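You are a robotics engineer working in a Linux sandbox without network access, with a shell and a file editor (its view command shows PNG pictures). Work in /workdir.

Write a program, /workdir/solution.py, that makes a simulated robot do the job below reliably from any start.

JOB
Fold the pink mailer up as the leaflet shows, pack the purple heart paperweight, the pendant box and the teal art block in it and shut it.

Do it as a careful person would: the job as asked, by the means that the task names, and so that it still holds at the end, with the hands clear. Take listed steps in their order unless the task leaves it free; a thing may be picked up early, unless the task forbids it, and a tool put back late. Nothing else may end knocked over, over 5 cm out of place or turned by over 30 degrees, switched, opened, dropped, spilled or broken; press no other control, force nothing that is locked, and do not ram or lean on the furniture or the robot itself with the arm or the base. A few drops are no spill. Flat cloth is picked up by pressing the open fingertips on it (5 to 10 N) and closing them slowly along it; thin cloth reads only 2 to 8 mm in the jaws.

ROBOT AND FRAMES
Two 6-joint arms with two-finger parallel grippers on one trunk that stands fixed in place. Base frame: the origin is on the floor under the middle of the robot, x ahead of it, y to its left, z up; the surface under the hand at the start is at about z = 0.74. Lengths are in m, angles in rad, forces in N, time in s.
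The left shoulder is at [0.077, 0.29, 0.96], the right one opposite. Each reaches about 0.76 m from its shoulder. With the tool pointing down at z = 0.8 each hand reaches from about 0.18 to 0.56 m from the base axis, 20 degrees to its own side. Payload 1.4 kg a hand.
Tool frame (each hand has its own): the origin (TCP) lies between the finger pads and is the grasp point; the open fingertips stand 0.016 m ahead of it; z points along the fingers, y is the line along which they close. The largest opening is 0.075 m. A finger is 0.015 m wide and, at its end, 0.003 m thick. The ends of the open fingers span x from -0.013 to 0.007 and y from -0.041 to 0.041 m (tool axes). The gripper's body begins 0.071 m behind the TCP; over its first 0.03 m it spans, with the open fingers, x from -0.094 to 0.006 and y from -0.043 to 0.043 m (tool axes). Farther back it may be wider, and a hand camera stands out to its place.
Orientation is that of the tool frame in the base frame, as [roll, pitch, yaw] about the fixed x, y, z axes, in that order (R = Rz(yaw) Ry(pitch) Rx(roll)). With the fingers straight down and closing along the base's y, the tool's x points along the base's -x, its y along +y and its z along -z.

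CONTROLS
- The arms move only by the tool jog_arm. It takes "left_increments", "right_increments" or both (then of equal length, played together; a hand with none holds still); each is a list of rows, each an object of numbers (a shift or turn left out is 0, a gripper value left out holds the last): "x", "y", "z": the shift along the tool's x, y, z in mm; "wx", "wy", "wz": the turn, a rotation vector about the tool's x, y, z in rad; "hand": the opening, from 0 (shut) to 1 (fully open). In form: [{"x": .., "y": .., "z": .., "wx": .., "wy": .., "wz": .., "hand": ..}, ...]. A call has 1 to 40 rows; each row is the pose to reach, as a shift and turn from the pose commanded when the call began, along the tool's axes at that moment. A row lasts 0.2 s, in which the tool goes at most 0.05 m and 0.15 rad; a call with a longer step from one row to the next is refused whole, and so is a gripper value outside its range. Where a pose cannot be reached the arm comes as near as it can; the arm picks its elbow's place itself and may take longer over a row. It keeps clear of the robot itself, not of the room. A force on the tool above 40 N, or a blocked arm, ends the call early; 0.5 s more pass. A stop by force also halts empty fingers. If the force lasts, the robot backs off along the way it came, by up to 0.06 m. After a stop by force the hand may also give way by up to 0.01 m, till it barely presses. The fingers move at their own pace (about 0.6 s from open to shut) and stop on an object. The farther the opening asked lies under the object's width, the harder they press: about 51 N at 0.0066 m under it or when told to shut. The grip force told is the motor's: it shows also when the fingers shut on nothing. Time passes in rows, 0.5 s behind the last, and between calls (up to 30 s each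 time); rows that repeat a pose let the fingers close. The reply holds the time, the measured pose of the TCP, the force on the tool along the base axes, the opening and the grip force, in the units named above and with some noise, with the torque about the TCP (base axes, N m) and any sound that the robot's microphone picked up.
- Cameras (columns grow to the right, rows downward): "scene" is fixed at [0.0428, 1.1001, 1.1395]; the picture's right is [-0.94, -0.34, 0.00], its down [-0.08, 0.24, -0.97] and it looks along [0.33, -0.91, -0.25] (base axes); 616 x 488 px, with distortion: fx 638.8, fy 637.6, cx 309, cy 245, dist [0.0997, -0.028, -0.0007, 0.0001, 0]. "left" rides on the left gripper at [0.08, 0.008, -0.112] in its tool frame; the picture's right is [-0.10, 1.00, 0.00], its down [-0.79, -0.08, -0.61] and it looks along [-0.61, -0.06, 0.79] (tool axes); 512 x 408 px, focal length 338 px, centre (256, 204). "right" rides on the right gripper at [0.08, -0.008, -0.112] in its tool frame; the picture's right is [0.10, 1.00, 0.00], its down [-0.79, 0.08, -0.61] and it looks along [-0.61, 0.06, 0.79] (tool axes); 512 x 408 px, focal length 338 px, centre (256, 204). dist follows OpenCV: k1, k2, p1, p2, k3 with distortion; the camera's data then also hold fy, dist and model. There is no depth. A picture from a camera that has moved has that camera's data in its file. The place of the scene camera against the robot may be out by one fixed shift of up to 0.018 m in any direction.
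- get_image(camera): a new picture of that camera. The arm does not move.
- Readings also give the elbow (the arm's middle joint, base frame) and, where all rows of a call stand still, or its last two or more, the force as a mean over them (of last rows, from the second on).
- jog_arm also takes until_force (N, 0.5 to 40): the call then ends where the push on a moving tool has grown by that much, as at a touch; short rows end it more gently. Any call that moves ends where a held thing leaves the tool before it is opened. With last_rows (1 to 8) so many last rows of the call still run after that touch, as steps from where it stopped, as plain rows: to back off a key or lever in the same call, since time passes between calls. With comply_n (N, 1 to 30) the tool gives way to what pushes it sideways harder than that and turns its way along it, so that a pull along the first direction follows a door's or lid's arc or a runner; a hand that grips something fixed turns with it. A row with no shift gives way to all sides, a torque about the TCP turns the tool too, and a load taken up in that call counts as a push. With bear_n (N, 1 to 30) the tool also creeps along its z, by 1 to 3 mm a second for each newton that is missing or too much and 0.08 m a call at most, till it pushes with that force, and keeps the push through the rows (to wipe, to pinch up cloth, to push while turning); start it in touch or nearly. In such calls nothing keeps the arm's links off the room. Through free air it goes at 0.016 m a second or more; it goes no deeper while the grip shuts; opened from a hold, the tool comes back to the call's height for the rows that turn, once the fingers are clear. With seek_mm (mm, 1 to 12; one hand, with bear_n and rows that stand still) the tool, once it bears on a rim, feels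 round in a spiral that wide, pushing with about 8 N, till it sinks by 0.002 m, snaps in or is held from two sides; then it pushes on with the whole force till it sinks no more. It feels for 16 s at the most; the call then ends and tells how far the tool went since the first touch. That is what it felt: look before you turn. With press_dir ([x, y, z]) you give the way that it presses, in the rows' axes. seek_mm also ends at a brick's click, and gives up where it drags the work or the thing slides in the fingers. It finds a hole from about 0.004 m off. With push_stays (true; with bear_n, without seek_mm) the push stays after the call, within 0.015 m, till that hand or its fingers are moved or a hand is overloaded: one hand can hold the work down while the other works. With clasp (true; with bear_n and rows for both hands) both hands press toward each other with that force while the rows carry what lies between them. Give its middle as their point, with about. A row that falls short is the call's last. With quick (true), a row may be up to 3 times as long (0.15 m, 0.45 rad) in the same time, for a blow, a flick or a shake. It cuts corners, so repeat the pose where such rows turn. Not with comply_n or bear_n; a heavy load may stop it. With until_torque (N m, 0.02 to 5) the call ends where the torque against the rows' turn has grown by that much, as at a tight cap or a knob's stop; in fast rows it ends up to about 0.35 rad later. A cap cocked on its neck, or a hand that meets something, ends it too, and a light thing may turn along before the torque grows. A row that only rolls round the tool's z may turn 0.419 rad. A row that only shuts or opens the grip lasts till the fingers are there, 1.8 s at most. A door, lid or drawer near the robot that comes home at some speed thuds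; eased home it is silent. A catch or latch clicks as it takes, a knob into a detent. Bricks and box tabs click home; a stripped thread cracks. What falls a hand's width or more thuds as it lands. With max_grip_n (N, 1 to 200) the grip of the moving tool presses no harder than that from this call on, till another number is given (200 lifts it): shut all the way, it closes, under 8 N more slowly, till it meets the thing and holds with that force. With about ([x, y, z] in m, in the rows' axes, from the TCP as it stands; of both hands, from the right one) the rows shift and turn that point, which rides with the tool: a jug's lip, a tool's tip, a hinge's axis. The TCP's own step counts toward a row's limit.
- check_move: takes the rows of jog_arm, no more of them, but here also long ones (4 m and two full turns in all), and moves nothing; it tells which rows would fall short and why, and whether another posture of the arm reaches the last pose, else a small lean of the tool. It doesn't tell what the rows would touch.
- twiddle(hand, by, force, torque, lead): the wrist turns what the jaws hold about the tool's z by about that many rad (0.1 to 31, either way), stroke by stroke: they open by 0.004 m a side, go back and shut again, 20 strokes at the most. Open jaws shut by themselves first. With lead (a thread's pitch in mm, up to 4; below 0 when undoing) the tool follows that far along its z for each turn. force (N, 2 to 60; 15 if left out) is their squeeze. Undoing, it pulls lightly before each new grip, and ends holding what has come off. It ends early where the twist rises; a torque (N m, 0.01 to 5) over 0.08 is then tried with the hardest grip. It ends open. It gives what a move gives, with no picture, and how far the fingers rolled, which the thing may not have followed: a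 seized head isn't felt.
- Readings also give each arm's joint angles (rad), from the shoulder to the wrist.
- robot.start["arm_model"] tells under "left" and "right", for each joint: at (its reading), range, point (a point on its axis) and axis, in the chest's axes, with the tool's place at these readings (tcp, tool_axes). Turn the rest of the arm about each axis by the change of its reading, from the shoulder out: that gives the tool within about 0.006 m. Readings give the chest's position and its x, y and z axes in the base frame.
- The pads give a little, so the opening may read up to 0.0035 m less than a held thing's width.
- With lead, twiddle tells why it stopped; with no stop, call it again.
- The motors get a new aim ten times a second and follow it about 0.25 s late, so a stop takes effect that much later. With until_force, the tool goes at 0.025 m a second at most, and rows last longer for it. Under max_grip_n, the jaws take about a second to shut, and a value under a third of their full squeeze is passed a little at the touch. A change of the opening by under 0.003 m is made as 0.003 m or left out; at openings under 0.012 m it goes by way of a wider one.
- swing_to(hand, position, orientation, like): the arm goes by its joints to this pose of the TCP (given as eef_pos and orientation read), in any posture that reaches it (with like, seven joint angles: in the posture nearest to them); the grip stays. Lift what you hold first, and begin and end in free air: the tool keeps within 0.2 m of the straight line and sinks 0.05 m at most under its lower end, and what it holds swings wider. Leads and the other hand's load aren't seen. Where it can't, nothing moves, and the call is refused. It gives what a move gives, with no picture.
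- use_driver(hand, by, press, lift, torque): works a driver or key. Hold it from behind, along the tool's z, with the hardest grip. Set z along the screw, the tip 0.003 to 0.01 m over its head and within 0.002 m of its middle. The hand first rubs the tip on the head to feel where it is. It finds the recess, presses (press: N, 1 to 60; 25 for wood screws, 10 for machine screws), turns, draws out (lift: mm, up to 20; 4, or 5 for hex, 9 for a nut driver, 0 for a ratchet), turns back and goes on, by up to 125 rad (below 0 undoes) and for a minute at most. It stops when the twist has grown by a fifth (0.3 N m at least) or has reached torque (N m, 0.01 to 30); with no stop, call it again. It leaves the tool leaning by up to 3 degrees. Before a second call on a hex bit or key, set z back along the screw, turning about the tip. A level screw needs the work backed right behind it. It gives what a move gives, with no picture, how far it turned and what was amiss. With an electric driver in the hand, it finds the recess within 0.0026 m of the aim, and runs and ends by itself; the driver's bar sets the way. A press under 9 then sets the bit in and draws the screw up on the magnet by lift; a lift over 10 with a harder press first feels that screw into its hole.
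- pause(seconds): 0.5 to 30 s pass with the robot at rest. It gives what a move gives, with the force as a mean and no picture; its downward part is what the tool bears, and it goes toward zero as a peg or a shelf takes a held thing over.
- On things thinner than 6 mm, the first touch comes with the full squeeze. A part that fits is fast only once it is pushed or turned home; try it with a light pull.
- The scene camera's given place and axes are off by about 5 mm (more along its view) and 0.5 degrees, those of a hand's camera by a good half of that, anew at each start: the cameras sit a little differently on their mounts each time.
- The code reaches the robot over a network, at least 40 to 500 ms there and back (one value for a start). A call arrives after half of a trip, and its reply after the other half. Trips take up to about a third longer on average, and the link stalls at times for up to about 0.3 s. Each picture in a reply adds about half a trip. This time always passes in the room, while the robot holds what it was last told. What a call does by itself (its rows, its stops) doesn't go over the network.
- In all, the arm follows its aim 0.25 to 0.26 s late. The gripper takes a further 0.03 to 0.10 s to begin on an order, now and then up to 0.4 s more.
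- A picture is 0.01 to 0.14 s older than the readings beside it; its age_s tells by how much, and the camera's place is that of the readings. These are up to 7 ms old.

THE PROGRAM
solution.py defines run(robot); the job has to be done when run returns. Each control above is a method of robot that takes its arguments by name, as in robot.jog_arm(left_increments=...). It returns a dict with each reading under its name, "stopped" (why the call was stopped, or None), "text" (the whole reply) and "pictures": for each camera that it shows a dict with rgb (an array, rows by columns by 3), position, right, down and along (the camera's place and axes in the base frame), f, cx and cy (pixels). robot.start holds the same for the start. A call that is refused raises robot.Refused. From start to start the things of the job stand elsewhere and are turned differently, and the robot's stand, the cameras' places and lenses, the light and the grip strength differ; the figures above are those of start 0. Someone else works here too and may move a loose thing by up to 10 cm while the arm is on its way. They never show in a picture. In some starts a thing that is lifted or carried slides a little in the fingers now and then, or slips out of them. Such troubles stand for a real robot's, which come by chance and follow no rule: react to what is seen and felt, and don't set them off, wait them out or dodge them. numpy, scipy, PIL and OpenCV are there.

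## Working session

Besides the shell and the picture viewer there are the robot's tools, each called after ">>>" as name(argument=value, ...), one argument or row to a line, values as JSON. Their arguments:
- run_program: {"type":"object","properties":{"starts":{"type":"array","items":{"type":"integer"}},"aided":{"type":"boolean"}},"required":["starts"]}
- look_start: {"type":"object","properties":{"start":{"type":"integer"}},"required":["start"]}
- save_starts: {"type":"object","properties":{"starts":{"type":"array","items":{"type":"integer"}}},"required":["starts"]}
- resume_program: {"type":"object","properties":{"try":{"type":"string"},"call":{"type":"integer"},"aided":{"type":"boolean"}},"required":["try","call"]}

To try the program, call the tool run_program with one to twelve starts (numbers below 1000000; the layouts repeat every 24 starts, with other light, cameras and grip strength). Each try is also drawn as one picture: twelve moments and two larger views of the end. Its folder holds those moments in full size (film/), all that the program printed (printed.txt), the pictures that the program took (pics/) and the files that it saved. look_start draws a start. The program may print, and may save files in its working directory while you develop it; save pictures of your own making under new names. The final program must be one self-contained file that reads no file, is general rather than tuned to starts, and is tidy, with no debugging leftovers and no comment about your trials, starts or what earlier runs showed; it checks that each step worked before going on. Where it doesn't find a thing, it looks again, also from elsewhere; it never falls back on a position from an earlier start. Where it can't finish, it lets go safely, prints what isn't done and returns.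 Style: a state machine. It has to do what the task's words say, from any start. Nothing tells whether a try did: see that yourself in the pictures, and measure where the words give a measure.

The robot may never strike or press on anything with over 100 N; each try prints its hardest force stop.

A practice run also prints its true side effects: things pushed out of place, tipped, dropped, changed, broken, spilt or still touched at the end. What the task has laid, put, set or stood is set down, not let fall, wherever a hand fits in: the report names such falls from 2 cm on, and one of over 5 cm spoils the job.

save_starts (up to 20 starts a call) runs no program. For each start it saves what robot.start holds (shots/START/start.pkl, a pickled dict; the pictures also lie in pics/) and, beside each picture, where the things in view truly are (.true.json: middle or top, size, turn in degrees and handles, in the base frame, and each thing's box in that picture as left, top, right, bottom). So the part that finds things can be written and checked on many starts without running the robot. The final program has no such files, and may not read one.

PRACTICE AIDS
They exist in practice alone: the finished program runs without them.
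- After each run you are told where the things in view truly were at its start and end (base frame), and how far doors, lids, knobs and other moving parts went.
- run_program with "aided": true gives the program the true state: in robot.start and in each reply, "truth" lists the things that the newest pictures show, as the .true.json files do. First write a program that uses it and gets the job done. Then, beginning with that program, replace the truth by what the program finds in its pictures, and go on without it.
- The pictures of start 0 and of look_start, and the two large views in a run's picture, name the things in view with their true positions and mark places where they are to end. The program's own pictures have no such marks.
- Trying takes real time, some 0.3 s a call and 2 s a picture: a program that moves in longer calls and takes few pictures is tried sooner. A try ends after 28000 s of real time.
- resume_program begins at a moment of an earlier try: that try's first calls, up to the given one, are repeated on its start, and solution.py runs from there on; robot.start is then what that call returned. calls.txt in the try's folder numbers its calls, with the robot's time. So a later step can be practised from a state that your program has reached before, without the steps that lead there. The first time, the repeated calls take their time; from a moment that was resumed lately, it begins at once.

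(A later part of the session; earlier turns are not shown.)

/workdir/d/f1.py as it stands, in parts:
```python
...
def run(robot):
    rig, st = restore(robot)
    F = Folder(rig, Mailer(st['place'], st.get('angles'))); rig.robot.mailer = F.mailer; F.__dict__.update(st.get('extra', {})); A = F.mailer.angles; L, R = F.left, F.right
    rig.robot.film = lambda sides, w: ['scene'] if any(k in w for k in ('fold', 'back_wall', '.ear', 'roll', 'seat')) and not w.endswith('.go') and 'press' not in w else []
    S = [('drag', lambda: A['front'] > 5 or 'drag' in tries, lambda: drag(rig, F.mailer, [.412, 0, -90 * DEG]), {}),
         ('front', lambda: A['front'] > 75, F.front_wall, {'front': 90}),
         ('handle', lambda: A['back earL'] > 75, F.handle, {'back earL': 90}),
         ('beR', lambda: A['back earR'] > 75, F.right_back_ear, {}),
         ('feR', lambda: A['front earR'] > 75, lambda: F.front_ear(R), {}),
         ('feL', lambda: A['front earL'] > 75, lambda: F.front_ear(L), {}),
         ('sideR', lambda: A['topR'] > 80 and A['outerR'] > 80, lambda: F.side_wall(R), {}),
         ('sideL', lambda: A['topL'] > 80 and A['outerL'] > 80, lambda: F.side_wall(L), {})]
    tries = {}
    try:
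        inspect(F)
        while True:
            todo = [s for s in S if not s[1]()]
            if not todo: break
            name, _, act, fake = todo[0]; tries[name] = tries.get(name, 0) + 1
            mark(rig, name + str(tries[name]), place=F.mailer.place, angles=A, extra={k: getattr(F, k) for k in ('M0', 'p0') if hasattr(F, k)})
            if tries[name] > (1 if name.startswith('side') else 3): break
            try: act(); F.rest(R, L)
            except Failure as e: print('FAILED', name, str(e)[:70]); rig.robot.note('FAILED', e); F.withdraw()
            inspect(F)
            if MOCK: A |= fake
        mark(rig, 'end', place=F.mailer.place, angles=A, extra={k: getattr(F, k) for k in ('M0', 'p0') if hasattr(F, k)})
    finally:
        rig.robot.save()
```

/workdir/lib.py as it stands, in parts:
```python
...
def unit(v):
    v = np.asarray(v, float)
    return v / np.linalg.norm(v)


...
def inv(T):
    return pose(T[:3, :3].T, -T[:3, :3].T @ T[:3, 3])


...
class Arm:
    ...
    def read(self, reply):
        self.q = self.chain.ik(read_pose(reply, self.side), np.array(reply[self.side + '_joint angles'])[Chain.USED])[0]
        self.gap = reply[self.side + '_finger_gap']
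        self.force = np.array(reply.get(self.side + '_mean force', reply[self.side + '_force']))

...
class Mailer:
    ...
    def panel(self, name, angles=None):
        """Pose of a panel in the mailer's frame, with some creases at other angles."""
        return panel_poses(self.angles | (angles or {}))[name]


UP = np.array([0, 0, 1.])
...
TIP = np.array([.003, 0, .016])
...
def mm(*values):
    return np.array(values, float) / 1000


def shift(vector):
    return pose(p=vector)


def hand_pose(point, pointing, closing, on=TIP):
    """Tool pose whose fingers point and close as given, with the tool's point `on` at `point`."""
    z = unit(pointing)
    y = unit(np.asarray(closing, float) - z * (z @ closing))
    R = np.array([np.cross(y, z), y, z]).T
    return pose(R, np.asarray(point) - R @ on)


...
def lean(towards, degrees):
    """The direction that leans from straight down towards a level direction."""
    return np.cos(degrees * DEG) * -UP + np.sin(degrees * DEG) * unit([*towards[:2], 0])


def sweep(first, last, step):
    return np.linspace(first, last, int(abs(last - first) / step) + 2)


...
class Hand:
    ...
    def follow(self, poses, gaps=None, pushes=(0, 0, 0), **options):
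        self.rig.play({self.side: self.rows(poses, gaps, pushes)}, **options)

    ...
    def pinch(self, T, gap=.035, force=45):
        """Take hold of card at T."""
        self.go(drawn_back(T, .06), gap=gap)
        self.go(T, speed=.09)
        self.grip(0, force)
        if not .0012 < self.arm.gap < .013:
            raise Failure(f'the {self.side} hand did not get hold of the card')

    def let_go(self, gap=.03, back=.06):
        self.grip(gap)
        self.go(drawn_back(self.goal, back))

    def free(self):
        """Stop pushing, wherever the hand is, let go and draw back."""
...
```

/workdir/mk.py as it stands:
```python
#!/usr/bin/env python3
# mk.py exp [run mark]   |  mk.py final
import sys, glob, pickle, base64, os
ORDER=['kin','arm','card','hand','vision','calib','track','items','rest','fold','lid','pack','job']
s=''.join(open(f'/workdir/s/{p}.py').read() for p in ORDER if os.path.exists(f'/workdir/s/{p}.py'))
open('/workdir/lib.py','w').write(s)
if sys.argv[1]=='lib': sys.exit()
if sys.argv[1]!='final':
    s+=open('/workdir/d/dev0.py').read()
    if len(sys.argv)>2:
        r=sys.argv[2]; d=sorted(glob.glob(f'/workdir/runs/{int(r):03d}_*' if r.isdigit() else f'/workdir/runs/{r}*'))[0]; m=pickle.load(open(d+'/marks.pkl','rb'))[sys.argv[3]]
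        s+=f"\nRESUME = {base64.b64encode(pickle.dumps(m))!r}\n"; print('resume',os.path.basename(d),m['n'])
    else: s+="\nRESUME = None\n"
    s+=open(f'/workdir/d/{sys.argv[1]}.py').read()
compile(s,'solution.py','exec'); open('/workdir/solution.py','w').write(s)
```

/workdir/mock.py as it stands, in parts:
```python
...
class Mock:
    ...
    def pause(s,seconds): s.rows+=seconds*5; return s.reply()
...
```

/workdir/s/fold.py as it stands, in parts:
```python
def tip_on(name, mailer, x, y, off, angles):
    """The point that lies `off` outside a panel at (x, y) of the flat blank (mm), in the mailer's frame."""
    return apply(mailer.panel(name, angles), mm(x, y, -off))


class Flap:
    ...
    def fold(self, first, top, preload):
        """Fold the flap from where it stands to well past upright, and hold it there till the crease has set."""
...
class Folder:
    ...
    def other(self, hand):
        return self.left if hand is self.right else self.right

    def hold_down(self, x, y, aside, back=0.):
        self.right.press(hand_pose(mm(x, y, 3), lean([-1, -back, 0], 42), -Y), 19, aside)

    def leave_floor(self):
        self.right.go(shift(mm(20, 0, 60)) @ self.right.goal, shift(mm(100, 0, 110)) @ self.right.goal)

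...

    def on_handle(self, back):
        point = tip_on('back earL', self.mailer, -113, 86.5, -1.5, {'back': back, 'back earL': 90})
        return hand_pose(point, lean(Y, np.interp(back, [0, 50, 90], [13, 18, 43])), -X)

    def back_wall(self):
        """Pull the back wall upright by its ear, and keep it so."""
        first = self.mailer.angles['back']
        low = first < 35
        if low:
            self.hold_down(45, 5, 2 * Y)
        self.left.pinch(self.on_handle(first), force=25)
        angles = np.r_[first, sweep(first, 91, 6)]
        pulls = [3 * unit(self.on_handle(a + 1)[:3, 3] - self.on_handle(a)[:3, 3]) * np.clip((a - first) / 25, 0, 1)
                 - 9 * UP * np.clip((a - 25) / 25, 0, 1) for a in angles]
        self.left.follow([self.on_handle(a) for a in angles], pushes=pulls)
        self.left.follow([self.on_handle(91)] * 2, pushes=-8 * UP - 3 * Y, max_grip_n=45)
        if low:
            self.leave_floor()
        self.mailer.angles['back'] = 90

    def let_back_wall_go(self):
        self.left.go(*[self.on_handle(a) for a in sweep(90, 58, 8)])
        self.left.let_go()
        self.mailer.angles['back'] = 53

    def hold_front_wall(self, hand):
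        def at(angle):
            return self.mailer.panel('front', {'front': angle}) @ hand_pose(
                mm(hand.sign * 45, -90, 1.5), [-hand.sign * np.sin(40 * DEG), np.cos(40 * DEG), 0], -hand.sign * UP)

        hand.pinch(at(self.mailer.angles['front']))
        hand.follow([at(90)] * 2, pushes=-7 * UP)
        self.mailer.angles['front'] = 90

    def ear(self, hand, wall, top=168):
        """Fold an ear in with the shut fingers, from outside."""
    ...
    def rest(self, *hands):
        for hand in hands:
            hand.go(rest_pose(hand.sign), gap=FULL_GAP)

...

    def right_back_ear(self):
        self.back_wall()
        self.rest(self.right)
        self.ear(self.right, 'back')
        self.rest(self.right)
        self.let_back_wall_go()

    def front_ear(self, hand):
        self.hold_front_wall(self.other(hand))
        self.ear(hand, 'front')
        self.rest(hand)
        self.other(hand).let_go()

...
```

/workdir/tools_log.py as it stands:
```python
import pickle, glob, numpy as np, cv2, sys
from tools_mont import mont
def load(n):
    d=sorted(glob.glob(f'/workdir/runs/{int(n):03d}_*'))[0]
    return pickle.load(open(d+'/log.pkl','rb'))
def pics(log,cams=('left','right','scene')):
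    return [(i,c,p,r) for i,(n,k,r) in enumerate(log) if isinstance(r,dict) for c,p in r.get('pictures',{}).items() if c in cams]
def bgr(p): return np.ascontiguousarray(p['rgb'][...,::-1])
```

>>> resume_program(
  try="045_start0",
  call=49,
  aided=true,
)

```text
start 0: the program ran to its end; ended at 385 s after 148 calls; force stops 0; side effects: none; picture: runs/056_start0/film.png
truly, at the start (base frame, m): pink mailer middle [0.405, -0.06, 0.741], turned -68.0 degrees; purple heart paperweight middle [0.484, 0.293, 0.748], turned 101.0 degrees; pink mailer inside top [0.408, -0.058, 0.743], turned -68.0 degrees; pendant box middle [0.691, 0.121, 0.748], turned 87.0 degrees; teal art block middle [0.436, -0.408, 0.748], turned 35.0 degrees; pink mailer front wall middle [0.33, -0.089, 0.741], turned to 0.0 degrees (shut 90.0, open 0.0); pink mailer right front ear middle [0.371, -0.189, 0.741], turned to -0.0 degrees (shut 90.0, open 0.0); pink mailer left inner wall middle [0.337, 0.109, 0.741], turned to -0.0 degrees (shut 90.0, open 0.0); pink mailer left wall top middle [0.349, 0.08, 0.741], turned to -0.0 degrees (shut 90.0, open 0.0); pink mailer left outer wall middle [0.361, 0.05, 0.741], turned to -0.0 degrees (shut 90.0, open 0.0); pink mailer left front ear middle [0.291, 0.011, 0.741], turned to -0.0 degrees (shut 90.0, open 0.0); pink mailer right outer wall middle [0.448, -0.169, 0.741], turned to -0.0 degrees (shut 90.0, open 0.0); pink mailer right wall top middle [0.46, -0.199, 0.741], turned to -0.0 degrees (shut 90.0, open 0.0); pink mailer left back ear middle [0.438, 0.069, 0.741], turned to 0.0 degrees (shut 90.0, open 0.0); pink mailer right inner wall middle [0.472, -0.228, 0.741], turned to -0.0 degrees (shut 90.0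, open 0.0); pink mailer back wall middle [0.479, -0.03, 0.741], turned to -0.0 degrees (shut 90.0, open 0.0)
truly, at the end (base frame, m): pink mailer middle [0.333, -0.002, 0.764], turned -89.0 degrees; purple heart paperweight middle [0.484, 0.293, 0.748], turned 101.0 degrees; pink mailer inside top [0.337, -0.002, 0.764], turned -89.0 degrees; pendant box middle [0.691, 0.121, 0.748], turned 87.0 degrees; teal art block middle [0.436, -0.408, 0.748], turned 35.0 degrees; pink mailer right front ear middle [0.296, -0.11, 0.813], turned to -0.4 degrees (shut 90.0, open 0.0); pink mailer left front ear middle [0.294, 0.105, 0.813], turned to -1.1 degrees (shut 90.0, open 0.0); pink mailer left inner wall middle [0.332, 0.179, 0.765], turned to -0.1 degrees (shut 90.0, open 0.0); pink mailer left wall top middle [0.332, 0.148, 0.765], turned to 0.4 degrees (shut 90.0, open 0.0); pink mailer right wall top middle [0.335, -0.152, 0.765], turned to 0.8 degrees (shut 90.0, open 0.0); pink mailer right inner wall middle [0.335, -0.183, 0.765], turned to 0.0 degrees (shut 90.0, open 0.0); pink mailer left outer wall middle [0.332, 0.116, 0.765], turned to 0.1 degrees (shut 90.0, open 0.0); pink mailer right outer wall middle [0.334, -0.119, 0.765], turned to 0.2 degrees (shut 90.0, open 0.0); pink mailer front wall middle [0.295, -0.002, 0.814], turned to 81.5 degrees (shut 90.0, open 0.0); pink mailer left back ear middle [0.406, 0.084, 0.764], turned to 88.6 degrees (shut 90.0, open 0.0); pink mailer right back ear middle [0.408, -0.109, 0.742], turned to -0.5 degrees (shut 90.0, open 0.0)
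truly, parts that move: pink mailer front wall turns from 90 (shut) to 0 (open) degrees: 0 at the start, 0 to 138.9 on the way, 81.5 at the end; pink mailer right front ear turns from 90 (shut) to 0 (open) degrees: -0 at the start, -8.5 to 0.3 on the way, -0.4 at the end; pink mailer left inner wall turns from 90 (shut) to 0 (open) degrees: -0 at the start, -0.1 to -0 on the way, -0.1 at the end; pink mailer left wall top turns from 90 (shut) to 0 (open) degrees: -0 at the start, -0 to 1.1 on the way, 0.4 at the end; pink mailer left outer wall turns from 90 (shut) to 0 (open) degrees: -0 at the start, -0.1 to 0.2 on the way, 0.1 at the end; pink mailer left front ear turns from 90 (shut) to 0 (open) degrees: -0 at the start, -8.5 to 0.1 on the way, -1.1 at the end; pink mailer right outer wall turns from 90 (shut) to 0 (open) degrees: -0 at the start, -0.1 to 0.9 on the way, 0.2 at the end; pink mailer right wall top turns from 90 (shut) to 0 (open) degrees: -0 at the start, -0 to 1.1 on the way, 0.8 at the end
52  (0.392, -0.005, -85.0, 0)
65  (0.403, 0.003, -89.0, 0)
89 F=82 (0.405, 0.004, -90.0, 0)
113 beL=100 F=82 (0.405, 0.005, -90.0, 0)
141 beL=87 B=14 F=82 (0.372, 0.003, -90.0, 14)
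169 beL=88 B=22 F=82 (0.351, 0.001, -90.0, 22)
197 beL=89 B=26 F=82 (0.333, -0.002, -89.0, 26)
```

```bash
cd /workdir; grep -v 'drag' runs/056*/trace.txt | sed -n '25,85p' | cut -c1-170
```

```text
  83   131 front_wall.stand_up.fold.go | feL=-1 F=82 feR=-1 |l [-46 -78  75] d[ 1  1 -1] g0.0
  84   134 front_wall.stand_up.leave_floor.go |  |r [112  25 110] d[ 0 -1 -3] g0.0
  85   137 rest.go |  |r [164 -70 213] d[-1  0 -2] g75.0
  86   139 rest.go |  |l [-164  -70  214] d[ 1  0 -1] g75.0
  87     0 inspect.look | 
  88     0 inspect.look | 
  89     0 inspect | 
MARK handle1 89
  90   144 handle.hold_down.press.go |  |r [60 74 11] d[ 0 -1  2] g0.0
  91   146 handle.hold_down.press |  |r [58 73  6] d[-2 -2  3] g0.0
  92   147 handle.hold_down.press |  |r [57 72  6] d[-3 -3  3] g0.0
  93   150 handle.stand_up.pry.go |  |l [-136   74    8] d[ 2 -1  2] g0.0
  94   152 handle.stand_up.pry |  |l [-137   74    3] d[ 1 -1  3] g0.0
  95   154 handle.stand_up.pry |  |l [-134   72    4] d[-2 -3  0] g0.0
  96   155 handle.stand_up.pry | beL=19 |l [-131   72   20] d[-1 -3  3] g0.0
  97   160 handle.stand_up.pry.pause | 
  98   162 handle.stand_up.pry | beL=28 |l [-128   72   27] d[-1 -3  2] g0.0
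  99   166 handle.stand_up.pry.pause | beL=10
 100   168 handle.stand_up.pry.go |  |l [-145   74   27] d[-1 -1 -3] g0.0
 101   170 handle.stand_up.fold.go |  |l [-143   75    3] d[-1  0  2] g0.0
 102   171 handle.stand_up.fold |  |l [-135   73    3] d[-3 -2  2] g0.0
 104   178 handle.stand_up.fold | beL=166 |l [-54  71  13] d[ 1 -4 -3] g0.0
 106   189 handle.stand_up.fold.pause |  M=405,5,-90,t0
 107   192 handle.stand_up.fold.go | beL=100 |l [-110   75   65] d[-1  0 -2] g0.0
 108   194 handle.stand_up.leave_floor.go |  |r [161  74 111] d[ 1 -1 -2] g0.0
 109   197 rest.go |  |r [164 -69 214] d[-1  1 -1] g74.3
 110   200 rest.go |  |l [-165  -70  213] d[ 0  0 -2] g75.0
 111     0 inspect.look | 
 112     0 inspect.look | 
 113     0 inspect | 
MARK beR1 113
 114   204 back_wall.hold_down.press.go |  |r [46  4 10] d[ 1 -1  1] g0.0
 115   206 right_back_ear.back_wall.hold_down.press |  |r [44  3  6] d[-1 -2  3] g0.0
 116   208 right_back_ear.back_wall.hold_down.press |  |r [44  3  6] d[-1 -2  3] g0.0
 117   210 right_back_ear.back_wall.pinch.go |  |l [-86  71  90] d[-1 -2  2] g35.1
 118   212 right_back_ear.back_wall.pinch.go |  |l [-85  85  31] d[ 0 -2  1] g35.1
 119   215 right_back_ear.back_wall.pinch.grip | beL=90 |l [-87  86  30] d[-2  0  0] g2.3
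 121   220 right_back_ear.back_wall | beL=89 B=35 M=392,9,-82,t0 |l [-98  39  44] d[-13  16   8] g2.9
 123   221 right_back_ear.back_wall |  M=391,9,-82,t0 |l [-98  38  44] d[-13  15   8] g2.3
 125   224 right_back_ear.back_wall.leave_floor.go |  M=380,9,-87,t0 |r [146   5 110] d[ 1  0 -3] g0.0
 126   227 right_back_ear.rest.go | beL=90 M=379,9,-88,t0 |r [165 -70 215] d[0 0 0] g75.0
 127   230 right_back_ear.ear.go |  M=378,9,-88,t0 |r [141  72  39] d[1 1 2] g0.0
 128   236 right_back_ear.ear |  M=377,9,-88,t0 |r [55 39 38] d[-1  1  2] g0.0
 130   247 right_back_ear.ear.pause |  M=376,9,-89,t0
 131   249 right_back_ear.ear.go |  |r [116  20  85] d[ 1  0 -1] g0.0
 132   252 right_back_ear.rest.go |  |r [165 -71 216] d[ 0 -1  1] g75.0
 133   254 right_back_ear.let_back_wall_go.go | beL=87 B=15 M=371,3,-90,t5 |l [-85  46  46] d[ 0 -1  0] g2.1
 134   256 right_back_ear.let_back_wall_go.let_go.grip |  M=372,3,-90,t14 |l [-85  46  46] d[ 0 -1  0] g30.0
 136   257 right_back_ear.let_back_wall_go.let_go.go |  |l [-85  23  99] d[ 0  1 -2] g30.0
 137   259 rest.go |  |r [165 -70 217] d[0 0 2] g75.0
 138   262 rest.go |  |l [-165  -69  214] d[ 0  1 -1] g74.5
 139     0 inspect.look | 
 140     0 inspect.look | 
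 141     0 inspect | 
MARK beR2 141
 142   266 back_wall.hold_down.press.go | B=13 M=371,3,-90,t1 |r [46  5 10] d[1 0 1] g0.0
 143   268 right_back_ear.back_wall.hold_down.press |  M=371,3,-90,t0 |r [43  3  6] d[-2 -2  3] g0.0
 144   269 right_back_ear.back_wall.hold_down.press |  |r [44  3  6] d[-1 -2  3] g0.0
 145   272 right_back_ear.back_wall.pinch.go |  |l [-85  62  96] d[ 0 -2  1] g34.7
 146   274 right_back_ear.back_wall.pinch.go |  |l [-85  77  38] d[ 0 -1  1] g34.7
 147   277 right_back_ear.back_wall.pinch.grip | beL=91 |l [-87  77  37] d[-2 -2  0] g2.3
```

```bash
cd /workdir; cat > tmp/p.py <<'EOF'
p='s/fold.py'; s=open(p).read()
a=s.index("        first = self.mailer.angles['back']\n"); b=s.index("    def let_back_wall_go")
s=s[:a]+'''        first = self.mailer.angles['back']
        low = first < 35
        if low:
            self.hold_down(-25, 3, 4 * Y)
        self.left.pinch(self.on_handle(first), force=10)
        angles = np.r_[first, first, sweep(first, 91, 4)]
        pulls = [4.5 * unit(self.on_handle(a + 1)[:3, 3] - self.on_handle(a)[:3, 3]) * min(1, k / 4) - (not low) * 10 * UP for k, a in enumerate(angles)]
        self.left.follow([self.on_handle(a) for a in angles], pushes=pulls)
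        self.left.follow([self.on_handle(91)] * 2, pushes=-10 * UP - 3.5 * Y, max_grip_n=45)
        if low:
            self.leave_floor()
        self.mailer.angles['back'] = 90

'''+s[b:]
s=s.replace("np.interp(back, [0, 50, 90], [13, 18, 43])","np.interp(back, [0, 60], [13, 43])")
open(p,'w').write(s)
EOF
./py tmp/p.py; sed -i "s/('drag', lambda: A\['front'\] > 5/('drag', lambda: A['front'] > 5/" d/f1.py; ./py mk.py f1 56 beR1; ./py mock.py | grep  'right_back_ear' | cut -c1-200 | head; ./py mock.py ff | cut -c1-160 | head
```

```text
resume 056_start0 113
  ! right_back_ear.back_wall.pinch.go {'arms finger-palm': 14}
  ! right_back_ear.back_wall.pinch.go {'arms finger-palm': 14, 'arms palm-palm': 14, 'arms cam-finger': 14}
  ! right_back_ear.back_wall.pinch.grip {'arms cam-finger': 14, 'l back earL~finger': 1}
  ! right_back_ear.back_wall {'arms cam-finger': 14, 'l back earL~finger': 1, 'arms palm-palm': 3, 'arms palm-finger': 0, 'arms finger-finger': 0, 'arms finger-palm': 1}
  ! right_back_ear.back_wall {'arms finger-finger': 1}
  ! right_back_ear.back_wall.leave_floor.go {'arms finger-finger': 1, 'arms palm-finger': 10}
  ! right_back_ear.rest.go {'r lid~finger': 0, 'r tuck~finger': 0, 'r wingR~finger': 0}
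  ! right_back_ear.ear {'r wingR~finger': 0, 'r back earR~finger': 5, 'r lid~finger': 0, 'r tuck~finger': 0, 'r tuck~palm': 0}
  ! right_back_ear.ear.go {'r lid~finger': 0, 'r tuck~palm': 0, 'r wingR~finger': 0}
  ! right_back_ear.let_back_wall_go.go {'l lid~finger': 0, 'l back earL~finger': 3, 'l wingL~finger': 0, 'l tuck~finger': 0, 'l tuck~palm': 0}
time 182.8 calls 314
```

```bash
cd /workdir; for x in -10 0 10; do sed -i -E "s/self.hold_down\([-0-9]+, 3, 4 \* Y\)/self.hold_down($x, 3, 4 * Y)/" s/fold.py; ./py mk.py f1 56 beR1 >/dev/null; echo $x; ./py mock.py | grep  'right_back_ear.back_wall' | cut -c1-200 | head -5; done
```

```text
-10
  ! right_back_ear.back_wall.pinch.go {'arms finger-palm': 16, 'arms palm-palm': 19}
  ! right_back_ear.back_wall.pinch.grip {'arms palm-palm': 19, 'l back earL~finger': 1}
  ! right_back_ear.back_wall {'arms palm-palm': 13, 'l back earL~finger': 1, 'arms palm-finger': 5}
  ! right_back_ear.back_wall {'arms palm-finger': 5}
  ! right_back_ear.back_wall.leave_floor.go {'arms palm-finger': 5}
0
  ! right_back_ear.back_wall.pinch.go {'arms finger-palm': 19}
  ! right_back_ear.back_wall.pinch.grip {'l back earL~finger': 1}
  ! right_back_ear.back_wall {'l back earL~finger': 1, 'arms palm-finger': 15}
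  ! right_back_ear.back_wall {'arms palm-finger': 15}
  ! right_back_ear.back_wall.leave_floor.go {'arms palm-finger': 15}
10
  ! right_back_ear.back_wall.pinch.grip {'l back earL~finger': 1}
  ! right_back_ear.back_wall {'l back earL~finger': 1}
```

```bash
cd /workdir; cat > tmp/p.py <<'EOF'
import re
p='s/fold.py'; s=open(p).read()
s=re.sub(r"self.hold_down\([-0-9]+, 3, 4 \* Y\)","self.hold_down(0, 3, 4 * Y)",s)
s=s.replace("shift(mm(100, 0, 110))","shift(mm(110, -35, 110))")
a=s.index("    def let_back_wall_go"); b=s.index("    def hold_front_wall")
s=s[:a]+'''    def ease_back_wall(self):
        angles = sweep(90, 60, 6)
        self.left.follow([self.on_handle(a) for a in angles], pushes=-9 * UP, max_grip_n=10)
        self.left.follow([self.on_handle(60)] * 2, pushes=-9 * UP, max_grip_n=45)
        self.mailer.angles['back'] = 60

'''+s[b:]
s=s.replace("""        self.rest(self.right)
        self.ear(self.right, 'back')
        self.rest(self.right)
        self.let_back_wall_go()
""","""        self.rig.pause(5)
        self.ease_back_wall()
        self.ear(self.right, 'back')
        self.rest(self.right)
        self.left.let_go()
""")
open(p,'w').write(s)
EOF
./py tmp/p.py; ./py mk.py f1 56 beR1; ./py mock.py | grep  'right_back_ear' | cut -c1-200 | head -12; ./py mock.py ff | cut -c1-160 | head
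```

```text
resume 056_start0 113
  ! right_back_ear.back_wall.pinch.go {'arms finger-palm': 19}
  ! right_back_ear.back_wall.pinch.grip {'l back earL~finger': 1}
  ! right_back_ear.back_wall {'l back earL~finger': 1, 'arms palm-finger': 15}
  ! right_back_ear.back_wall {'arms palm-finger': 15}
  ! right_back_ear.back_wall.leave_floor.go {'arms palm-finger': 15}
  ! right_back_ear.ease_back_wall {'l lid~finger': 0, 'l tuck~finger': 0, 'l back earL~finger': 3, 'l wingL~finger': 0, 'l tuck~palm': 0}
  ! right_back_ear.ease_back_wall {'l lid~finger': 0, 'l tuck~palm': 0, 'l back earL~finger': 3, 'l wingL~finger': 0}
  ! right_back_ear.ear {'r back earR~finger': 1, 'r wingR~finger': 0}
time 185.0 calls 316
```

>>> resume_program(
  try="056_start0",
  call=113,
  aided=true,
)

```text
start 0: the program ran to its end; ended at 403 s after 93 calls; force stops 0; side effects: none; picture: runs/057_start0/film.png
truly, at the start (base frame, m): pink mailer middle [0.405, -0.06, 0.741], turned -68.0 degrees; purple heart paperweight middle [0.484, 0.293, 0.748], turned 101.0 degrees; pink mailer inside top [0.408, -0.058, 0.743], turned -68.0 degrees; pendant box middle [0.691, 0.121, 0.748], turned 87.0 degrees; teal art block middle [0.436, -0.408, 0.748], turned 35.0 degrees; pink mailer front wall middle [0.33, -0.089, 0.741], turned to 0.0 degrees (shut 90.0, open 0.0); pink mailer right front ear middle [0.371, -0.189, 0.741], turned to -0.0 degrees (shut 90.0, open 0.0); pink mailer left inner wall middle [0.337, 0.109, 0.741], turned to -0.0 degrees (shut 90.0, open 0.0); pink mailer left wall top middle [0.349, 0.08, 0.741], turned to -0.0 degrees (shut 90.0, open 0.0); pink mailer left outer wall middle [0.361, 0.05, 0.741], turned to -0.0 degrees (shut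 90.0, open 0.0); pink mailer left front ear middle [0.291, 0.011, 0.741], turned to -0.0 degrees (shut 90.0, open 0.0); pink mailer right outer wall middle [0.448, -0.169, 0.741], turned to -0.0 degrees (shut 90.0, open 0.0); pink mailer right wall top middle [0.46, -0.199, 0.741], turned to -0.0 degrees (shut 90.0, open 0.0); pink mailer left back ear middle [0.438, 0.069, 0.741], turned to 0.0 degrees (shut 90.0, open 0.0); pink mailer right inner wall middle [0.472, -0.228, 0.741], turned to -0.0 degrees (shut 90.0, open 0.0); pink mailer back wall middle [0.479, -0.03, 0.741], turned to -0.0 degrees (shut 90.0, open 0.0)
truly, at the end (base frame, m): pink mailer middle [0.364, 0.086, 0.765], turned -111.0 degrees; purple heart paperweight middle [0.486, 0.301, 0.748], turned 98.0 degrees; pink mailer inside top [0.367, 0.085, 0.764], turned -111.0 degrees; pendant box middle [0.691, 0.121, 0.748], turned 87.0 degrees; teal art block middle [0.436, -0.408, 0.748], turned 35.0 degrees; pink mailer left front ear middle [0.366, 0.201, 0.814], turned to -1.0 degrees (shut 90.0, open 0.0); pink mailer right front ear middle [0.289, 0.0, 0.814], turned to -1.0 degrees (shut 90.0, open 0.0); pink mailer front wall middle [0.328, 0.1, 0.815], turned to 80.7 degrees (shut 90.0, open 0.0); pink mailer right inner wall middle [0.299, -0.083, 0.765], turned to -0.0 degrees (shut 90.0, open 0.0); pink mailer right wall top middle [0.31, -0.054, 0.765], turned to 0.7 degrees (shut 90.0, open 0.0); pink mailer left outer wall middle [0.405, 0.196, 0.765], turned to 0.6 degrees (shut 90.0, open 0.0); pink mailer left wall top middle [0.417, 0.226, 0.765], turned to 0.7 degrees (shut 90.0, open 0.0); pink mailer right outer wall middle [0.322, -0.023, 0.765], turned to 0.0 degrees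 (shut 90.0, open 0.0); pink mailer left inner wall middle [0.429, 0.256, 0.766], turned to -0.0 degrees (shut 90.0, open 0.0); pink mailer left back ear middle [0.46, 0.136, 0.766], turned to 100.0 degrees (shut 90.0, open 0.0); pink mailer right back ear middle [0.394, -0.04, 0.744], turned to 1.3 degrees (shut 90.0, open 0.0)
truly, parts that move: pink mailer front wall turns from 90 (shut) to 0 (open) degrees: 0 at the start, 0 to 138.9 on the way, 80.7 at the end; pink mailer right front ear turns from 90 (shut) to 0 (open) degrees: -0 at the start, -8.5 to 0.3 on the way, -1 at the end; pink mailer left inner wall turns from 90 (shut) to 0 (open) degrees: -0 at the start, -0 to -0 on the way, -0 at the end; pink mailer left wall top turns from 90 (shut) to 0 (open) degrees: -0 at the start, -0 to 1.1 on the way, 0.7 at the end; pink mailer left outer wall turns from 90 (shut) to 0 (open) degrees: -0 at the start, -0.1 to 2.1 on the way, 0.6 at the end; pink mailer left front ear turns from 90 (shut) to 0 (open) degrees: -0 at the start, -8.5 to 0.1 on the way, -1 at the end; pink mailer right outer wall turns from 90 (shut) to 0 (open) degrees: -0 at the start, -0.1 to 0.2 on the way, 0 at the end; pink mailer right wall top turns from 90 (shut) to 0 (open) degrees: -0 at the start, -0 to 1.1 on the way, 0.7 at the end
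116 beL=100 F=82 (0.405, 0.005, -90.0, 0)
146 beL=92 B=19 F=82 (0.385, 0.014, -91.0, 19)
176 beL=100 B=28 F=81 (0.371, 0.05, -100.0, 27)
206 beL=100 B=30 F=81 wR=-9 (0.364, 0.086, -111.0, 26)
```

```bash
cd /workdir; grep -v 'drag\|look\|inspect | $' runs/057*/trace.txt | sed -n '1,100p' | cut -c1-150
```

```text
MARK beR1 116
 117   206 back_wall.hold_down.press.go |  |r [ 2  2 10] d[ 2 -1  1] g0.0
 118   207 right_back_ear.back_wall.hold_down.press |  |r [0 2 6] d[ 0 -1  3] g0.0
 119   209 right_back_ear.back_wall.hold_down.press |  M=406,5,-90,t0 |r [1 2 6] d[ 1 -1  3] g0.0
 120   212 right_back_ear.back_wall.pinch.go |  |l [-85  71  89] d[ 0 -2  1] g35.1
 121   214 right_back_ear.back_wall.pinch.go |  |l [-85  85  30] d[ 0 -2  1] g35.1
 122   217 right_back_ear.back_wall.pinch.grip | beL=91 |l [-87  86  29] d[-2  0  0] g2.5
 124   223 right_back_ear.back_wall | B=42 M=396,11,-82,t0 |l [-97  35  42] d[-12  12   6] g4.0
 126   225 right_back_ear.back_wall | beL=89 |l [-98  35  42] d[-13  12   6] g2.3
 128   228 right_back_ear.back_wall.leave_floor.go | beL=91 M=388,13,-87,t0 |r [111 -30 113] d[1 2 0] g0.0
 129   233 right_back_ear.pause |  M=386,14,-88,t0
 130   236 right_back_ear.ease_back_wall | B=34 M=383,14,-90,t0 |l [-94  40  41] d[-9 -4 -5] g2.7
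 132   238 right_back_ear.ease_back_wall |  M=382,15,-90,t0 |l [-93  40  41] d[-8 -4 -5] g2.1
 134   240 right_back_ear.ear.go |  |r [142  86  24] d[1 0 2] g0.0
 135   246 right_back_ear.ear |  |r [56 56 39] d[ 0 -1  1] g0.0
 137   257 right_back_ear.ear.pause | 
 138   259 right_back_ear.ear.go |  M=381,15,-90,t0 |r [115  41  96] d[ 1  0 -2] g0.0
 139   262 right_back_ear.rest.go |  M=381,14,-91,t0 |r [164 -70 215] d[-1  0  0] g75.0
 140   263 right_back_ear.let_go.grip | B=19 M=385,14,-91,t19 |l [-94  25  29] d[ -9 -20 -17] g30.0
 141   264 right_back_ear.let_go.go |  |l [-84   4  88] d[ 1  0 -2] g30.0
 142   266 rest.go |  |r [164 -69 215] d[-1  1  0] g75.0
 143   269 rest.go |  |l [-165  -70  215] d[0 0 0] g74.5
MARK beR2 146
 147   273 back_wall.hold_down.press.go |  M=382,15,-91,t2 |r [ 0  4 11] d[0 1 2] g0.0
 148   275 right_back_ear.back_wall.hold_down.press |  M=382,15,-91,t0 |r [-1  2  6] d[-1 -1  3] g0.0
 149   276 right_back_ear.back_wall.hold_down.press |  |r [0 2 6] d[ 0 -1  3] g0.0
 150   279 right_back_ear.back_wall.pinch.go |  |l [-85  50  95] d[ 0 -3  0] g34.7
 151   281 right_back_ear.back_wall.pinch.go |  |l [-86  74  40] d[-1 -2  1] g34.7
 152   285 right_back_ear.back_wall.pinch.grip |  |l [-87  75  40] d[-2 -1  0] g2.5
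 154   290 right_back_ear.back_wall | B=62 M=381,16,-89,t0 |l [-88  35  44] d[-3 12  8] g2.7
 156   292 right_back_ear.back_wall |  |l [-89  35  44] d[-4 12  8] g2.1
 158   294 right_back_ear.back_wall.leave_floor.go |  |r [111 -31 112] d[ 1  1 -1] g0.0
 159   300 right_back_ear.pause |  M=381,16,-90,t0
 160   303 right_back_ear.ease_back_wall | B=54 M=380,16,-90,t0 |l [-90  42  44] d[-5 -2 -2] g2.7
 162   304 right_back_ear.ease_back_wall |  |l [-90  43  44] d[-5 -2 -2] g2.1
 164   307 right_back_ear.ear.go |  M=380,17,-90,t0 |r [142  86  25] d[1 0 2] g0.0
 165   313 right_back_ear.ear | beL=100 beR=-2 wR=-11 M=370,48,-98,t0 |r [77 67 33] d[21 10 -6] g0.0
 167   324 right_back_ear.ear.pause |  M=371,49,-98,t0
 168   326 right_back_ear.ear.go | oL=2 beL=103 beR=1 wR=-1 M=367,52,-101,t1 |r [115  41  96] d[ 0 -1 -2] g0.0
 169   328 right_back_ear.rest.go |  M=367,51,-100,t1 |r [165 -70 216] d[0 0 1] g75.0
 170   330 right_back_ear.let_go.grip | beL=100 B=28 M=370,50,-100,t24 |l [-96  23  29] d[-11 -21 -17] g30.0
 171   331 right_back_ear.let_go.go |  M=371,50,-100,t27 |l [-84   4  89] d[1 0 0] g30.0
 172   332 rest.go |  |r [165 -70 216] d[0 0 1] g75.0
 173   336 rest.go |  |l [-166  -71  215] d[-1 -1  0] g74.5
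MARK beR3 176
 177   340 back_wall.hold_down.press.go | oL=0 M=368,52,-101,t0 |r [ 0  3 10] d[0 0 1] g0.0
 178   342 right_back_ear.back_wall.hold_down.press |  |r [0 3 5] d[0 0 2] g0.0
 179   344 right_back_ear.back_wall.hold_down.press |  M=369,53,-101,t0 |r [0 5 6] d[0 2 3] g0.0
 180   346 right_back_ear.back_wall.pinch.go |  |l [-85  41  97] d[ 0 -2  1] g34.7
 181   348 right_back_ear.back_wall.pinch.go |  |l [-84  67  43] d[ 1 -2  0] g34.7
 182   352 right_back_ear.back_wall.pinch.grip | beL=91 M=370,53,-101,t0 |l [-89  69  42] d[-4 -1  0] g2.5
 184   356 right_back_ear.back_wall | B=66 M=368,55,-99,t0 |l [-90  32  42] d[-5  9  6] g2.7
 186   358 right_back_ear.back_wall |  |l [-91  32  42] d[-6  9  6] g2.1
 188   361 right_back_ear.back_wall.leave_floor.go |  |r [110 -31 112] d[ 0  1 -1] g0.0
 189   366 right_back_ear.pause | 
 190   369 right_back_ear.ease_back_wall | B=63 M=369,55,-101,t0 |l [-91  37  41] d[-6 -7 -4] g2.7
 192   371 right_back_ear.ease_back_wall |  |l [-91  38  41] d[-6 -7 -5] g2.1
 194   373 right_back_ear.ear.go |  |r [141  86  24] d[0 0 1] g0.0
 195   379 right_back_ear.ear | beL=102 lid=-2 wR=-20 M=366,88,-108,t0 |r [74 63 31] d[18  6 -7] g0.0
 197   390 right_back_ear.ear.pause | 
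 198   392 right_back_ear.ear.go | beL=105 wR=-9 M=362,89,-111,t1 |r [114  43  96] d[ 0  1 -1] g0.0
 199   395 right_back_ear.rest.go |  |r [166 -71 215] d[ 1 -1  0] g74.8
 200   396 right_back_ear.let_go.grip | beL=100 B=30 M=362,87,-111,t19 |l [-92  20  27] d[ -7 -25 -19] g30.0
 201   397 right_back_ear.let_go.go | F=81 M=364,86,-111,t26 |l [-85   5  89] d[0 2 0] g30.0
 202   398 rest.go |  |r [166 -71 216] d[ 1 -1  1] g74.8
 203   402 rest.go |  |l [-165  -71  214] d[ 0 -1 -1] g75.0
MARK beR4 206
MARK end 206
```

```bash
cd /workdir; cat > tmp/p.py <<'EOF'
import re
p='s/fold.py'; s=open(p).read()
a=s.index("    def on_handle"); b=s.index("    def hold_front_wall")
s=s[:a]+'''    def on_handle(self, back, depth=.011):
        point = tip_on('back earL', self.mailer, -131 + 1000 * depth, 87, -1.5, {'back': back, 'back earL': 90})
        return hand_pose(point, lean(Y, np.interp(back, [0, 37], [13, 50])), -X)

    def raise_back_wall(self):
        """Pull the back wall up by its ear, which turns between the lightly shut fingers, and hold it leaning back."""
        first = self.mailer.angles['back']
        self.hold_down(5, -2, 4 * Y, gap=.04)
        self.left.pinch(self.on_handle(first), force=6)
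        angles = np.r_[first, first, sweep(first, 100, 4)]
        pulls = [4 * unit(self.on_handle(a + 1)[:3, 3] - self.on_handle(a)[:3, 3]) * min(1, k / 6) for k, a in enumerate(angles)]
        self.left.follow([self.on_handle(a) for a in angles], pushes=pulls)
        self.rig.pause(8)
        self.left.follow([self.on_handle(a) for a in sweep(100, 58, 7)])
        self.left.let_go()
        self.leave_floor()

    def hold_back_wall(self, angle):
        first = self.mailer.angles['back']

        def at(back):
            return self.mailer.panel('back', {'back': back}) @ inv(self.mailer.panel('back', {'back': first})) @ grasp

        grasp = hand_pose(self.on_handle(first, .02)[:3] @ [*TIP, 1], lean(Y, max(13, 50 - angle + first)), -X)
        self.left.pinch(grasp)
        self.left.follow([at(first)] + [at(a) for a in sweep(first, angle, 5)], pushes=-9 * UP)
        self.mailer.angles['back'] = angle

'''+s[b:]
s=s.replace("def hold_down(self, x, y, aside, back=0.):","def hold_down(self, x, y, aside, back=0., gap=0.):").replace("-Y), 19, aside)","-Y), 19, aside, gap)")
a=s.index("    def right_back_ear"); b=s.index("    def front_ear")
s=s[:a]+'''    def right_back_ear(self):
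        self.hold_back_wall(self.mailer.angles['back'] + 5)
        self.ear(self.right, 'back')
        self.rest(self.right)
        self.left.free()

'''+s[b:]
s=s.replace("""            self.back_wall()
            self.rest(hand)
""","""            self.hold_back_wall(91)
""")
s=s.replace("self.other(hand).let_go()","self.other(hand).free()")
open(p,'w').write(s)
p='d/f1.py'; s=open(p).read()
s=s.replace("""         ('beR',""","""         ('back', lambda: A['back'] > 42, F.raise_back_wall, {'back': 55}),
         ('beR',""").replace("'back_wall'","'back_wall'").replace("(1 if name.startswith('side') else 3)","(1 if name.startswith('side') else 2)")
open(p,'w').write(s)
EOF
./py tmp/p.py; ./py mk.py f1 56 beR1; ./py mock.py | grep  'back_\|FAIL' | cut -c1-200 | head -22; ./py mock.py ff | cut -c1-160 | head
```

```text
resume 056_start0 113
  ! raise_back_wall.hold_down.press.go {'r front~finger': 0}
  ! raise_back_wall.hold_down.press {'r front~finger': 0}
  ! raise_back_wall.hold_down.press {'r front~finger': 0}
  ! raise_back_wall.pinch.go {'arms finger-finger': 17}
  ! raise_back_wall {'arms palm-finger': 20}
  ! raise_back_wall {'arms palm-finger': 20}
  ! raise_back_wall.let_go.grip {'arms finger-finger': 13}
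  ! raise_back_wall.let_go.go {'arms finger-finger': 13}
  ! raise_back_wall.leave_floor.go {'arms finger-finger': 17, 'r front~finger': 0}
  ! right_back_ear.hold_back_wall.pinch.grip {'l back earL~finger': 0}
  ! right_back_ear.hold_back_wall {'l back earL~finger': 0}
  ! right_back_ear.ear {'r back earR~finger': 1, 'r wingR~finger': 0}
  ! right_back_ear.free {'l back earL~finger': 0}
  ! right_back_ear.free.grip {'l back earL~finger': 4}
  ! right_back_ear.free.go {'l back earL~finger': 4}
  ! <lambda>.side_wall.hold_back_wall.pinch.grip {'l back earL~finger': 3}
  ! <lambda>.side_wall.hold_back_wall {'l back earL~finger': 2}
time 199.8 calls 326
```

```bash
cd /workdir; sed -i 's/self.hold_down(5, -2, 4 \* Y, gap=.04)/self.hold_down(5, 1, 4 * Y, gap=.034)/' s/fold.py; ./py mk.py f1 56 beR1; ./py mock.py | grep  'raise_back_\|FAIL' | cut -c1-200 | head -3
```

```text
resume 056_start0 113
  ! raise_back_wall.hold_down.press {'r front~finger': 4}
  ! raise_back_wall.hold_down.press {'r front~finger': 4}
  ! raise_back_wall.pinch.go {'arms finger-finger': 17}
```

>>> resume_program(
  try="056_start0",
  call=113,
  aided=true,
)

```text
start 0: the program ran to its end; ended at 277 s after 41 calls; force stops 0; side effects: none; picture: runs/058_start0/film.png
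truly, at the start (base frame, m): pink mailer middle [0.405, -0.06, 0.741], turned -68.0 degrees; purple heart paperweight middle [0.484, 0.293, 0.748], turned 101.0 degrees; pink mailer inside top [0.408, -0.058, 0.743], turned -68.0 degrees; pendant box middle [0.691, 0.121, 0.748], turned 87.0 degrees; teal art block middle [0.436, -0.408, 0.748], turned 35.0 degrees; pink mailer front wall middle [0.33, -0.089, 0.741], turned to 0.0 degrees (shut 90.0, open 0.0); pink mailer right front ear middle [0.371, -0.189, 0.741], turned to -0.0 degrees (shut 90.0, open 0.0); pink mailer left inner wall middle [0.337, 0.109, 0.741], turned to -0.0 degrees (shut 90.0, open 0.0); pink mailer left wall top middle [0.349, 0.08, 0.741], turned to -0.0 degrees (shut 90.0, open 0.0); pink mailer left outer wall middle [0.361, 0.05, 0.741], turned to -0.0 degrees (shut 90.0, open 0.0); pink mailer left front ear middle [0.291, 0.011, 0.741], turned to -0.0 degrees (shut 90.0, open 0.0); pink mailer right outer wall middle [0.448, -0.169, 0.741], turned to -0.0 degrees (shut 90.0, open 0.0); pink mailer right wall top middle [0.46, -0.199, 0.741], turned to -0.0 degrees (shut 90.0, open 0.0); pink mailer left back ear middle [0.438, 0.069, 0.741], turned to 0.0 degrees (shut 90.0, open 0.0); pink mailer right inner wall middle [0.472, -0.228, 0.741], turned to -0.0 degrees (shut 90.0, open 0.0); pink mailer back wall middle [0.479, -0.03, 0.741], turned to -0.0 degrees (shut 90.0, open 0.0)
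truly, at the end (base frame, m): pink mailer middle [0.457, 0.038, 0.757], turned -92.0 degrees; purple heart paperweight middle [0.484, 0.293, 0.748], turned 101.0 degrees; pink mailer inside top [0.461, 0.038, 0.757], turned -92.0 degrees; pendant box middle [0.691, 0.121, 0.748], turned 87.0 degrees; teal art block middle [0.436, -0.408, 0.748], turned 35.0 degrees; pink mailer left front ear middle [0.415, 0.147, 0.8], turned to -1.2 degrees (shut 90.0, open 0.0); pink mailer right front ear middle [0.409, -0.068, 0.8], turned to -1.2 degrees (shut 90.0, open 0.0); pink mailer front wall middle [0.413, 0.039, 0.801], turned to 82.4 degrees (shut 90.0, open 0.0); pink mailer right inner wall middle [0.453, -0.143, 0.758], turned to -0.0 degrees (shut 90.0, open 0.0); pink mailer right wall top middle [0.453, -0.112, 0.757], turned to 0.9 degrees (shut 90.0, open 0.0); pink mailer right outer wall middle [0.454, -0.079, 0.757], turned to 0.1 degrees (shut 90.0, open 0.0); pink mailer left outer wall middle [0.46, 0.155, 0.757], turned to 0.1 degrees (shut 90.0, open 0.0); pink mailer left wall top middle [0.461, 0.188, 0.757], turned to 0.8 degrees (shut 90.0, open 0.0); pink mailer left inner wall middle [0.462, 0.219, 0.758], turned to -0.0 degrees (shut 90.0, open 0.0); pink mailer left back ear middle [0.534, 0.121, 0.767], turned to 89.5 degrees (shut 90.0, open 0.0); pink mailer right back ear middle [0.531, -0.071, 0.745], turned to 0.2 degrees (shut 90.0, open 0.0)
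truly, parts that move: pink mailer front wall turns from 90 (shut) to 0 (open) degrees: 0 at the start, 0 to 84.5 on the way, 82.4 at the end; pink mailer right front ear turns from 90 (shut) to 0 (open) degrees: -0 at the start, -1.2 to -0 on the way, -1.2 at the end; pink mailer left inner wall turns from 90 (shut) to 0 (open) degrees: -0 at the start, -0 to -0 on the way, -0 at the end; pink mailer left wall top turns from 90 (shut) to 0 (open) degrees: -0 at the start, -0 to 0.9 on the way, 0.8 at the end; pink mailer left outer wall turns from 90 (shut) to 0 (open) degrees: -0 at the start, -0 to 0.1 on the way, 0.1 at the end; pink mailer left front ear turns from 90 (shut) to 0 (open) degrees: -0 at the start, -1.2 to -0 on the way, -1.2 at the end; pink mailer right outer wall turns from 90 (shut) to 0 (open) degrees: -0 at the start, -0 to 0.2 on the way, 0.1 at the end; pink mailer right wall top turns from 90 (shut) to 0 (open) degrees: -0 at the start, -0 to 1 on the way, 0.9 at the end
116 beL=100 F=82 (0.405, 0.005, -90.0, 0)
137 beL=90 B=23 F=82 (0.406, 0.01, -85.0, 24)
FAILED back the left hand did not get hold of the card
154 beL=90 B=23 F=82 (0.457, 0.038, -92.0, 17)
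```

```bash
cd /workdir; grep -v 'drag\|look\|inspect | $\|rest.go |  |' runs/058*/trace.txt | sed -n '1,120p' | cut -c1-150
```

```text
MARK back1 116
 117   206 raise_back_wall.hold_down.press.go |  |r [ 7  1 10] d[2 0 1] g34.4
 118   207 raise_back_wall.hold_down.press |  |r [5 0 6] d[ 0 -1  3] g34.4
 119   209 raise_back_wall.hold_down.press |  M=406,5,-90,t0 |r [6 1 6] d[1 0 3] g34.4
 120   212 raise_back_wall.pinch.go |  |l [-85  72  96] d[ 0 -2  1] g35.1
 121   213 raise_back_wall.pinch.go |  |l [-84  86  37] d[ 1 -1  1] g35.1
 122   216 raise_back_wall.pinch.grip | beL=91 M=406,6,-90,t0 |l [-87  86  36] d[-2 -1  0] g2.3
 124   224 raise_back_wall | B=52 M=397,10,-84,t0 |l [-91  27  47] d[-6 16 16] g3.6
 126   233 raise_back_wall.pause | beL=94 B=54 M=398,10,-83,t0
 127   235 raise_back_wall | beL=91 B=45 M=401,9,-85,t0 |l [-93  35  45] d[-8 -5 -5] g3.8
 129   237 raise_back_wall.let_go.grip | B=23 |l [-94  35  45] d[-9 -6 -5] g29.4
 131   239 raise_back_wall.let_go.go |  |l [-83  -6  88] d[ 2  0 -1] g29.4
 132   241 raise_back_wall.leave_floor.go |  M=406,10,-85,t24 |r [115 -33 110] d[ 0  1 -3] g34.4
MARK back2 137
 138   251 raise_back_wall.hold_down.press.go |  M=450,36,-92,t4 |r [ 6  1 12] d[1 0 3] g34.4
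 139   253 raise_back_wall.hold_down.press | F=84 M=450,36,-92,t0 |r [5 0 6] d[ 0 -1  3] g34.0
 140   255 raise_back_wall.hold_down.press |  M=451,37,-92,t0 |r [6 1 5] d[1 0 2] g33.8
 141   258 raise_back_wall.pinch.go |  |l [-85  32  95] d[ 0 -2 -1] g35.1
 142   260 raise_back_wall.pinch.go |  |l [-86  69  48] d[-1 -1  0] g35.1
 143   262 raise_back_wall.pinch.grip |  |l [-85  70  48] d[0 0 1] g0.0
      # FAILED the left hand did not get hold of the card
 145   264 withdraw.free |  |r [5 2 6] d[-1  0  1] g34.4
 146   265 withdraw.free.grip | F=82 M=454,38,-91,t0 |r [5 1 6] d[-1  0  1] g54.4
 147   267 withdraw.free.go |  M=455,38,-91,t6 |r [53  2 55] d[ 1  0 -2] g54.4
 148   268 withdraw.free |  M=457,38,-92,t17 |l [-85  70  48] d[0 0 0] g0.0
 149   270 withdraw.free.go |  |l [-84  29 104] d[ 1  0 -1] g0.0
MARK back3 154
MARK end 154
```

```bash
cd /workdir; cat show.py; ls runs/058*/pics | head -30; cat src/e12.py | head -20
```

```text
# show.py run cam[,cam] [first last step] [scale cols]
from tools_log import *
L=load(sys.argv[1]); cams=sys.argv[2].split(','); a=[float(x) for x in sys.argv[3:]]+[0,9999,1,.75,4][len(sys.argv)-3:]
P=[p for p in pics(L,cams) if a[0]<=p[3].get('n',0)<=a[1] and p[0]>0][::int(a[2])]
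mont([bgr(p[2]) for p in P],int(a[4]),'tmp/m1.png',a[3],[f"{p[3].get('n')} {L[p[0]][1].get('tag','')}" for p in P]); print(len(P))
145_scene.json
145_scene.png
146_left.json
146_left.png
147_right.json
147_right.png
148_scene.json
148_scene.png
156_scene.json
156_scene.png
158_scene.json
158_scene.png
161_scene.json
161_scene.png
163_scene.json
163_scene.png
168_left.json
168_left.png
169_right.json
169_right.png
170_scene.json
170_scene.png
178_scene.json
178_scene.png
186_left.json
186_left.png
187_right.json
187_right.png
188_scene.json
188_scene.png

def run(robot):
    rig, st = restore(robot); place = st['place']
    try:
        M = on_table(*place)
        rig.move('left', pose(p=[0, .03, .05]) @ rig['left'].target()); let_go(rig, 'right'); rig.move('right', pose(p=[0, -.08, .02]) @ rig['right'].target())
        pinch_wall(rig, 'left', M)
        fold_ear(rig, 'right', M, 'front earR', -45, front=90)
        fold_ear(rig, 'right', M, 'back earR', -30, top=172, back=72)
        B = angle(rig, 'B', 60); mark(rig, 'ears', place=place)
        def on_ear(B, out=0): return M @ panel_poses({'back': B, 'back earR': 90})['back earR'] @ hand_pose(mm(85 + 28, 51.5 + 35, 1.5), [-np.sin(48 * DEG), -np.cos(48 * DEG), 0], UP, (.003, 0, .016)) @ pose(p=[0, 0, -out])
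        rig.swing('right', rig['right'].solve(on_ear(B, .07), rig['right'].chain.at)[0]); rig.grip('right', .45)
        rig.move('right', on_ear(B), speed=.08); rig.grip('right', 0, max_grip_n=45); tell(rig, M, 'ear pinched', ['right'], ['right'])
        rig.play({'right': rig.rows('right', [on_ear(b) for b in np.linspace(B, 91, 7)] + [on_ear(91)], 0., [[0, 0, 0]] * 7 + [[0, 0, -4]])}); tell(rig, M, 'upright', ['right'], ['right', 'scene'])
        let_go(rig, 'left'); rig.move('left', pose(p=[0, .08, .02]) @ rig['left'].target()); mark(rig, 'upright', place=place)
        roll(rig, 'left', M, on_ear(91)); mark(rig, 'down', place=place)
        rig.grip('left', 0., max_grip_n=25); rig.robot.pause(seconds=2); tell(rig, M, 'squeezed', SIDES, ['left', 'scene'])
        rig.grip('left', .4); rig.move('left', rig['left'].target() @ pose(p=[0, 0, -.09])); tell(rig, M, 'released', [], ['left', 'scene']); mark(rig, 'rolled', place=place)
    finally:
        rig.robot.save()
```

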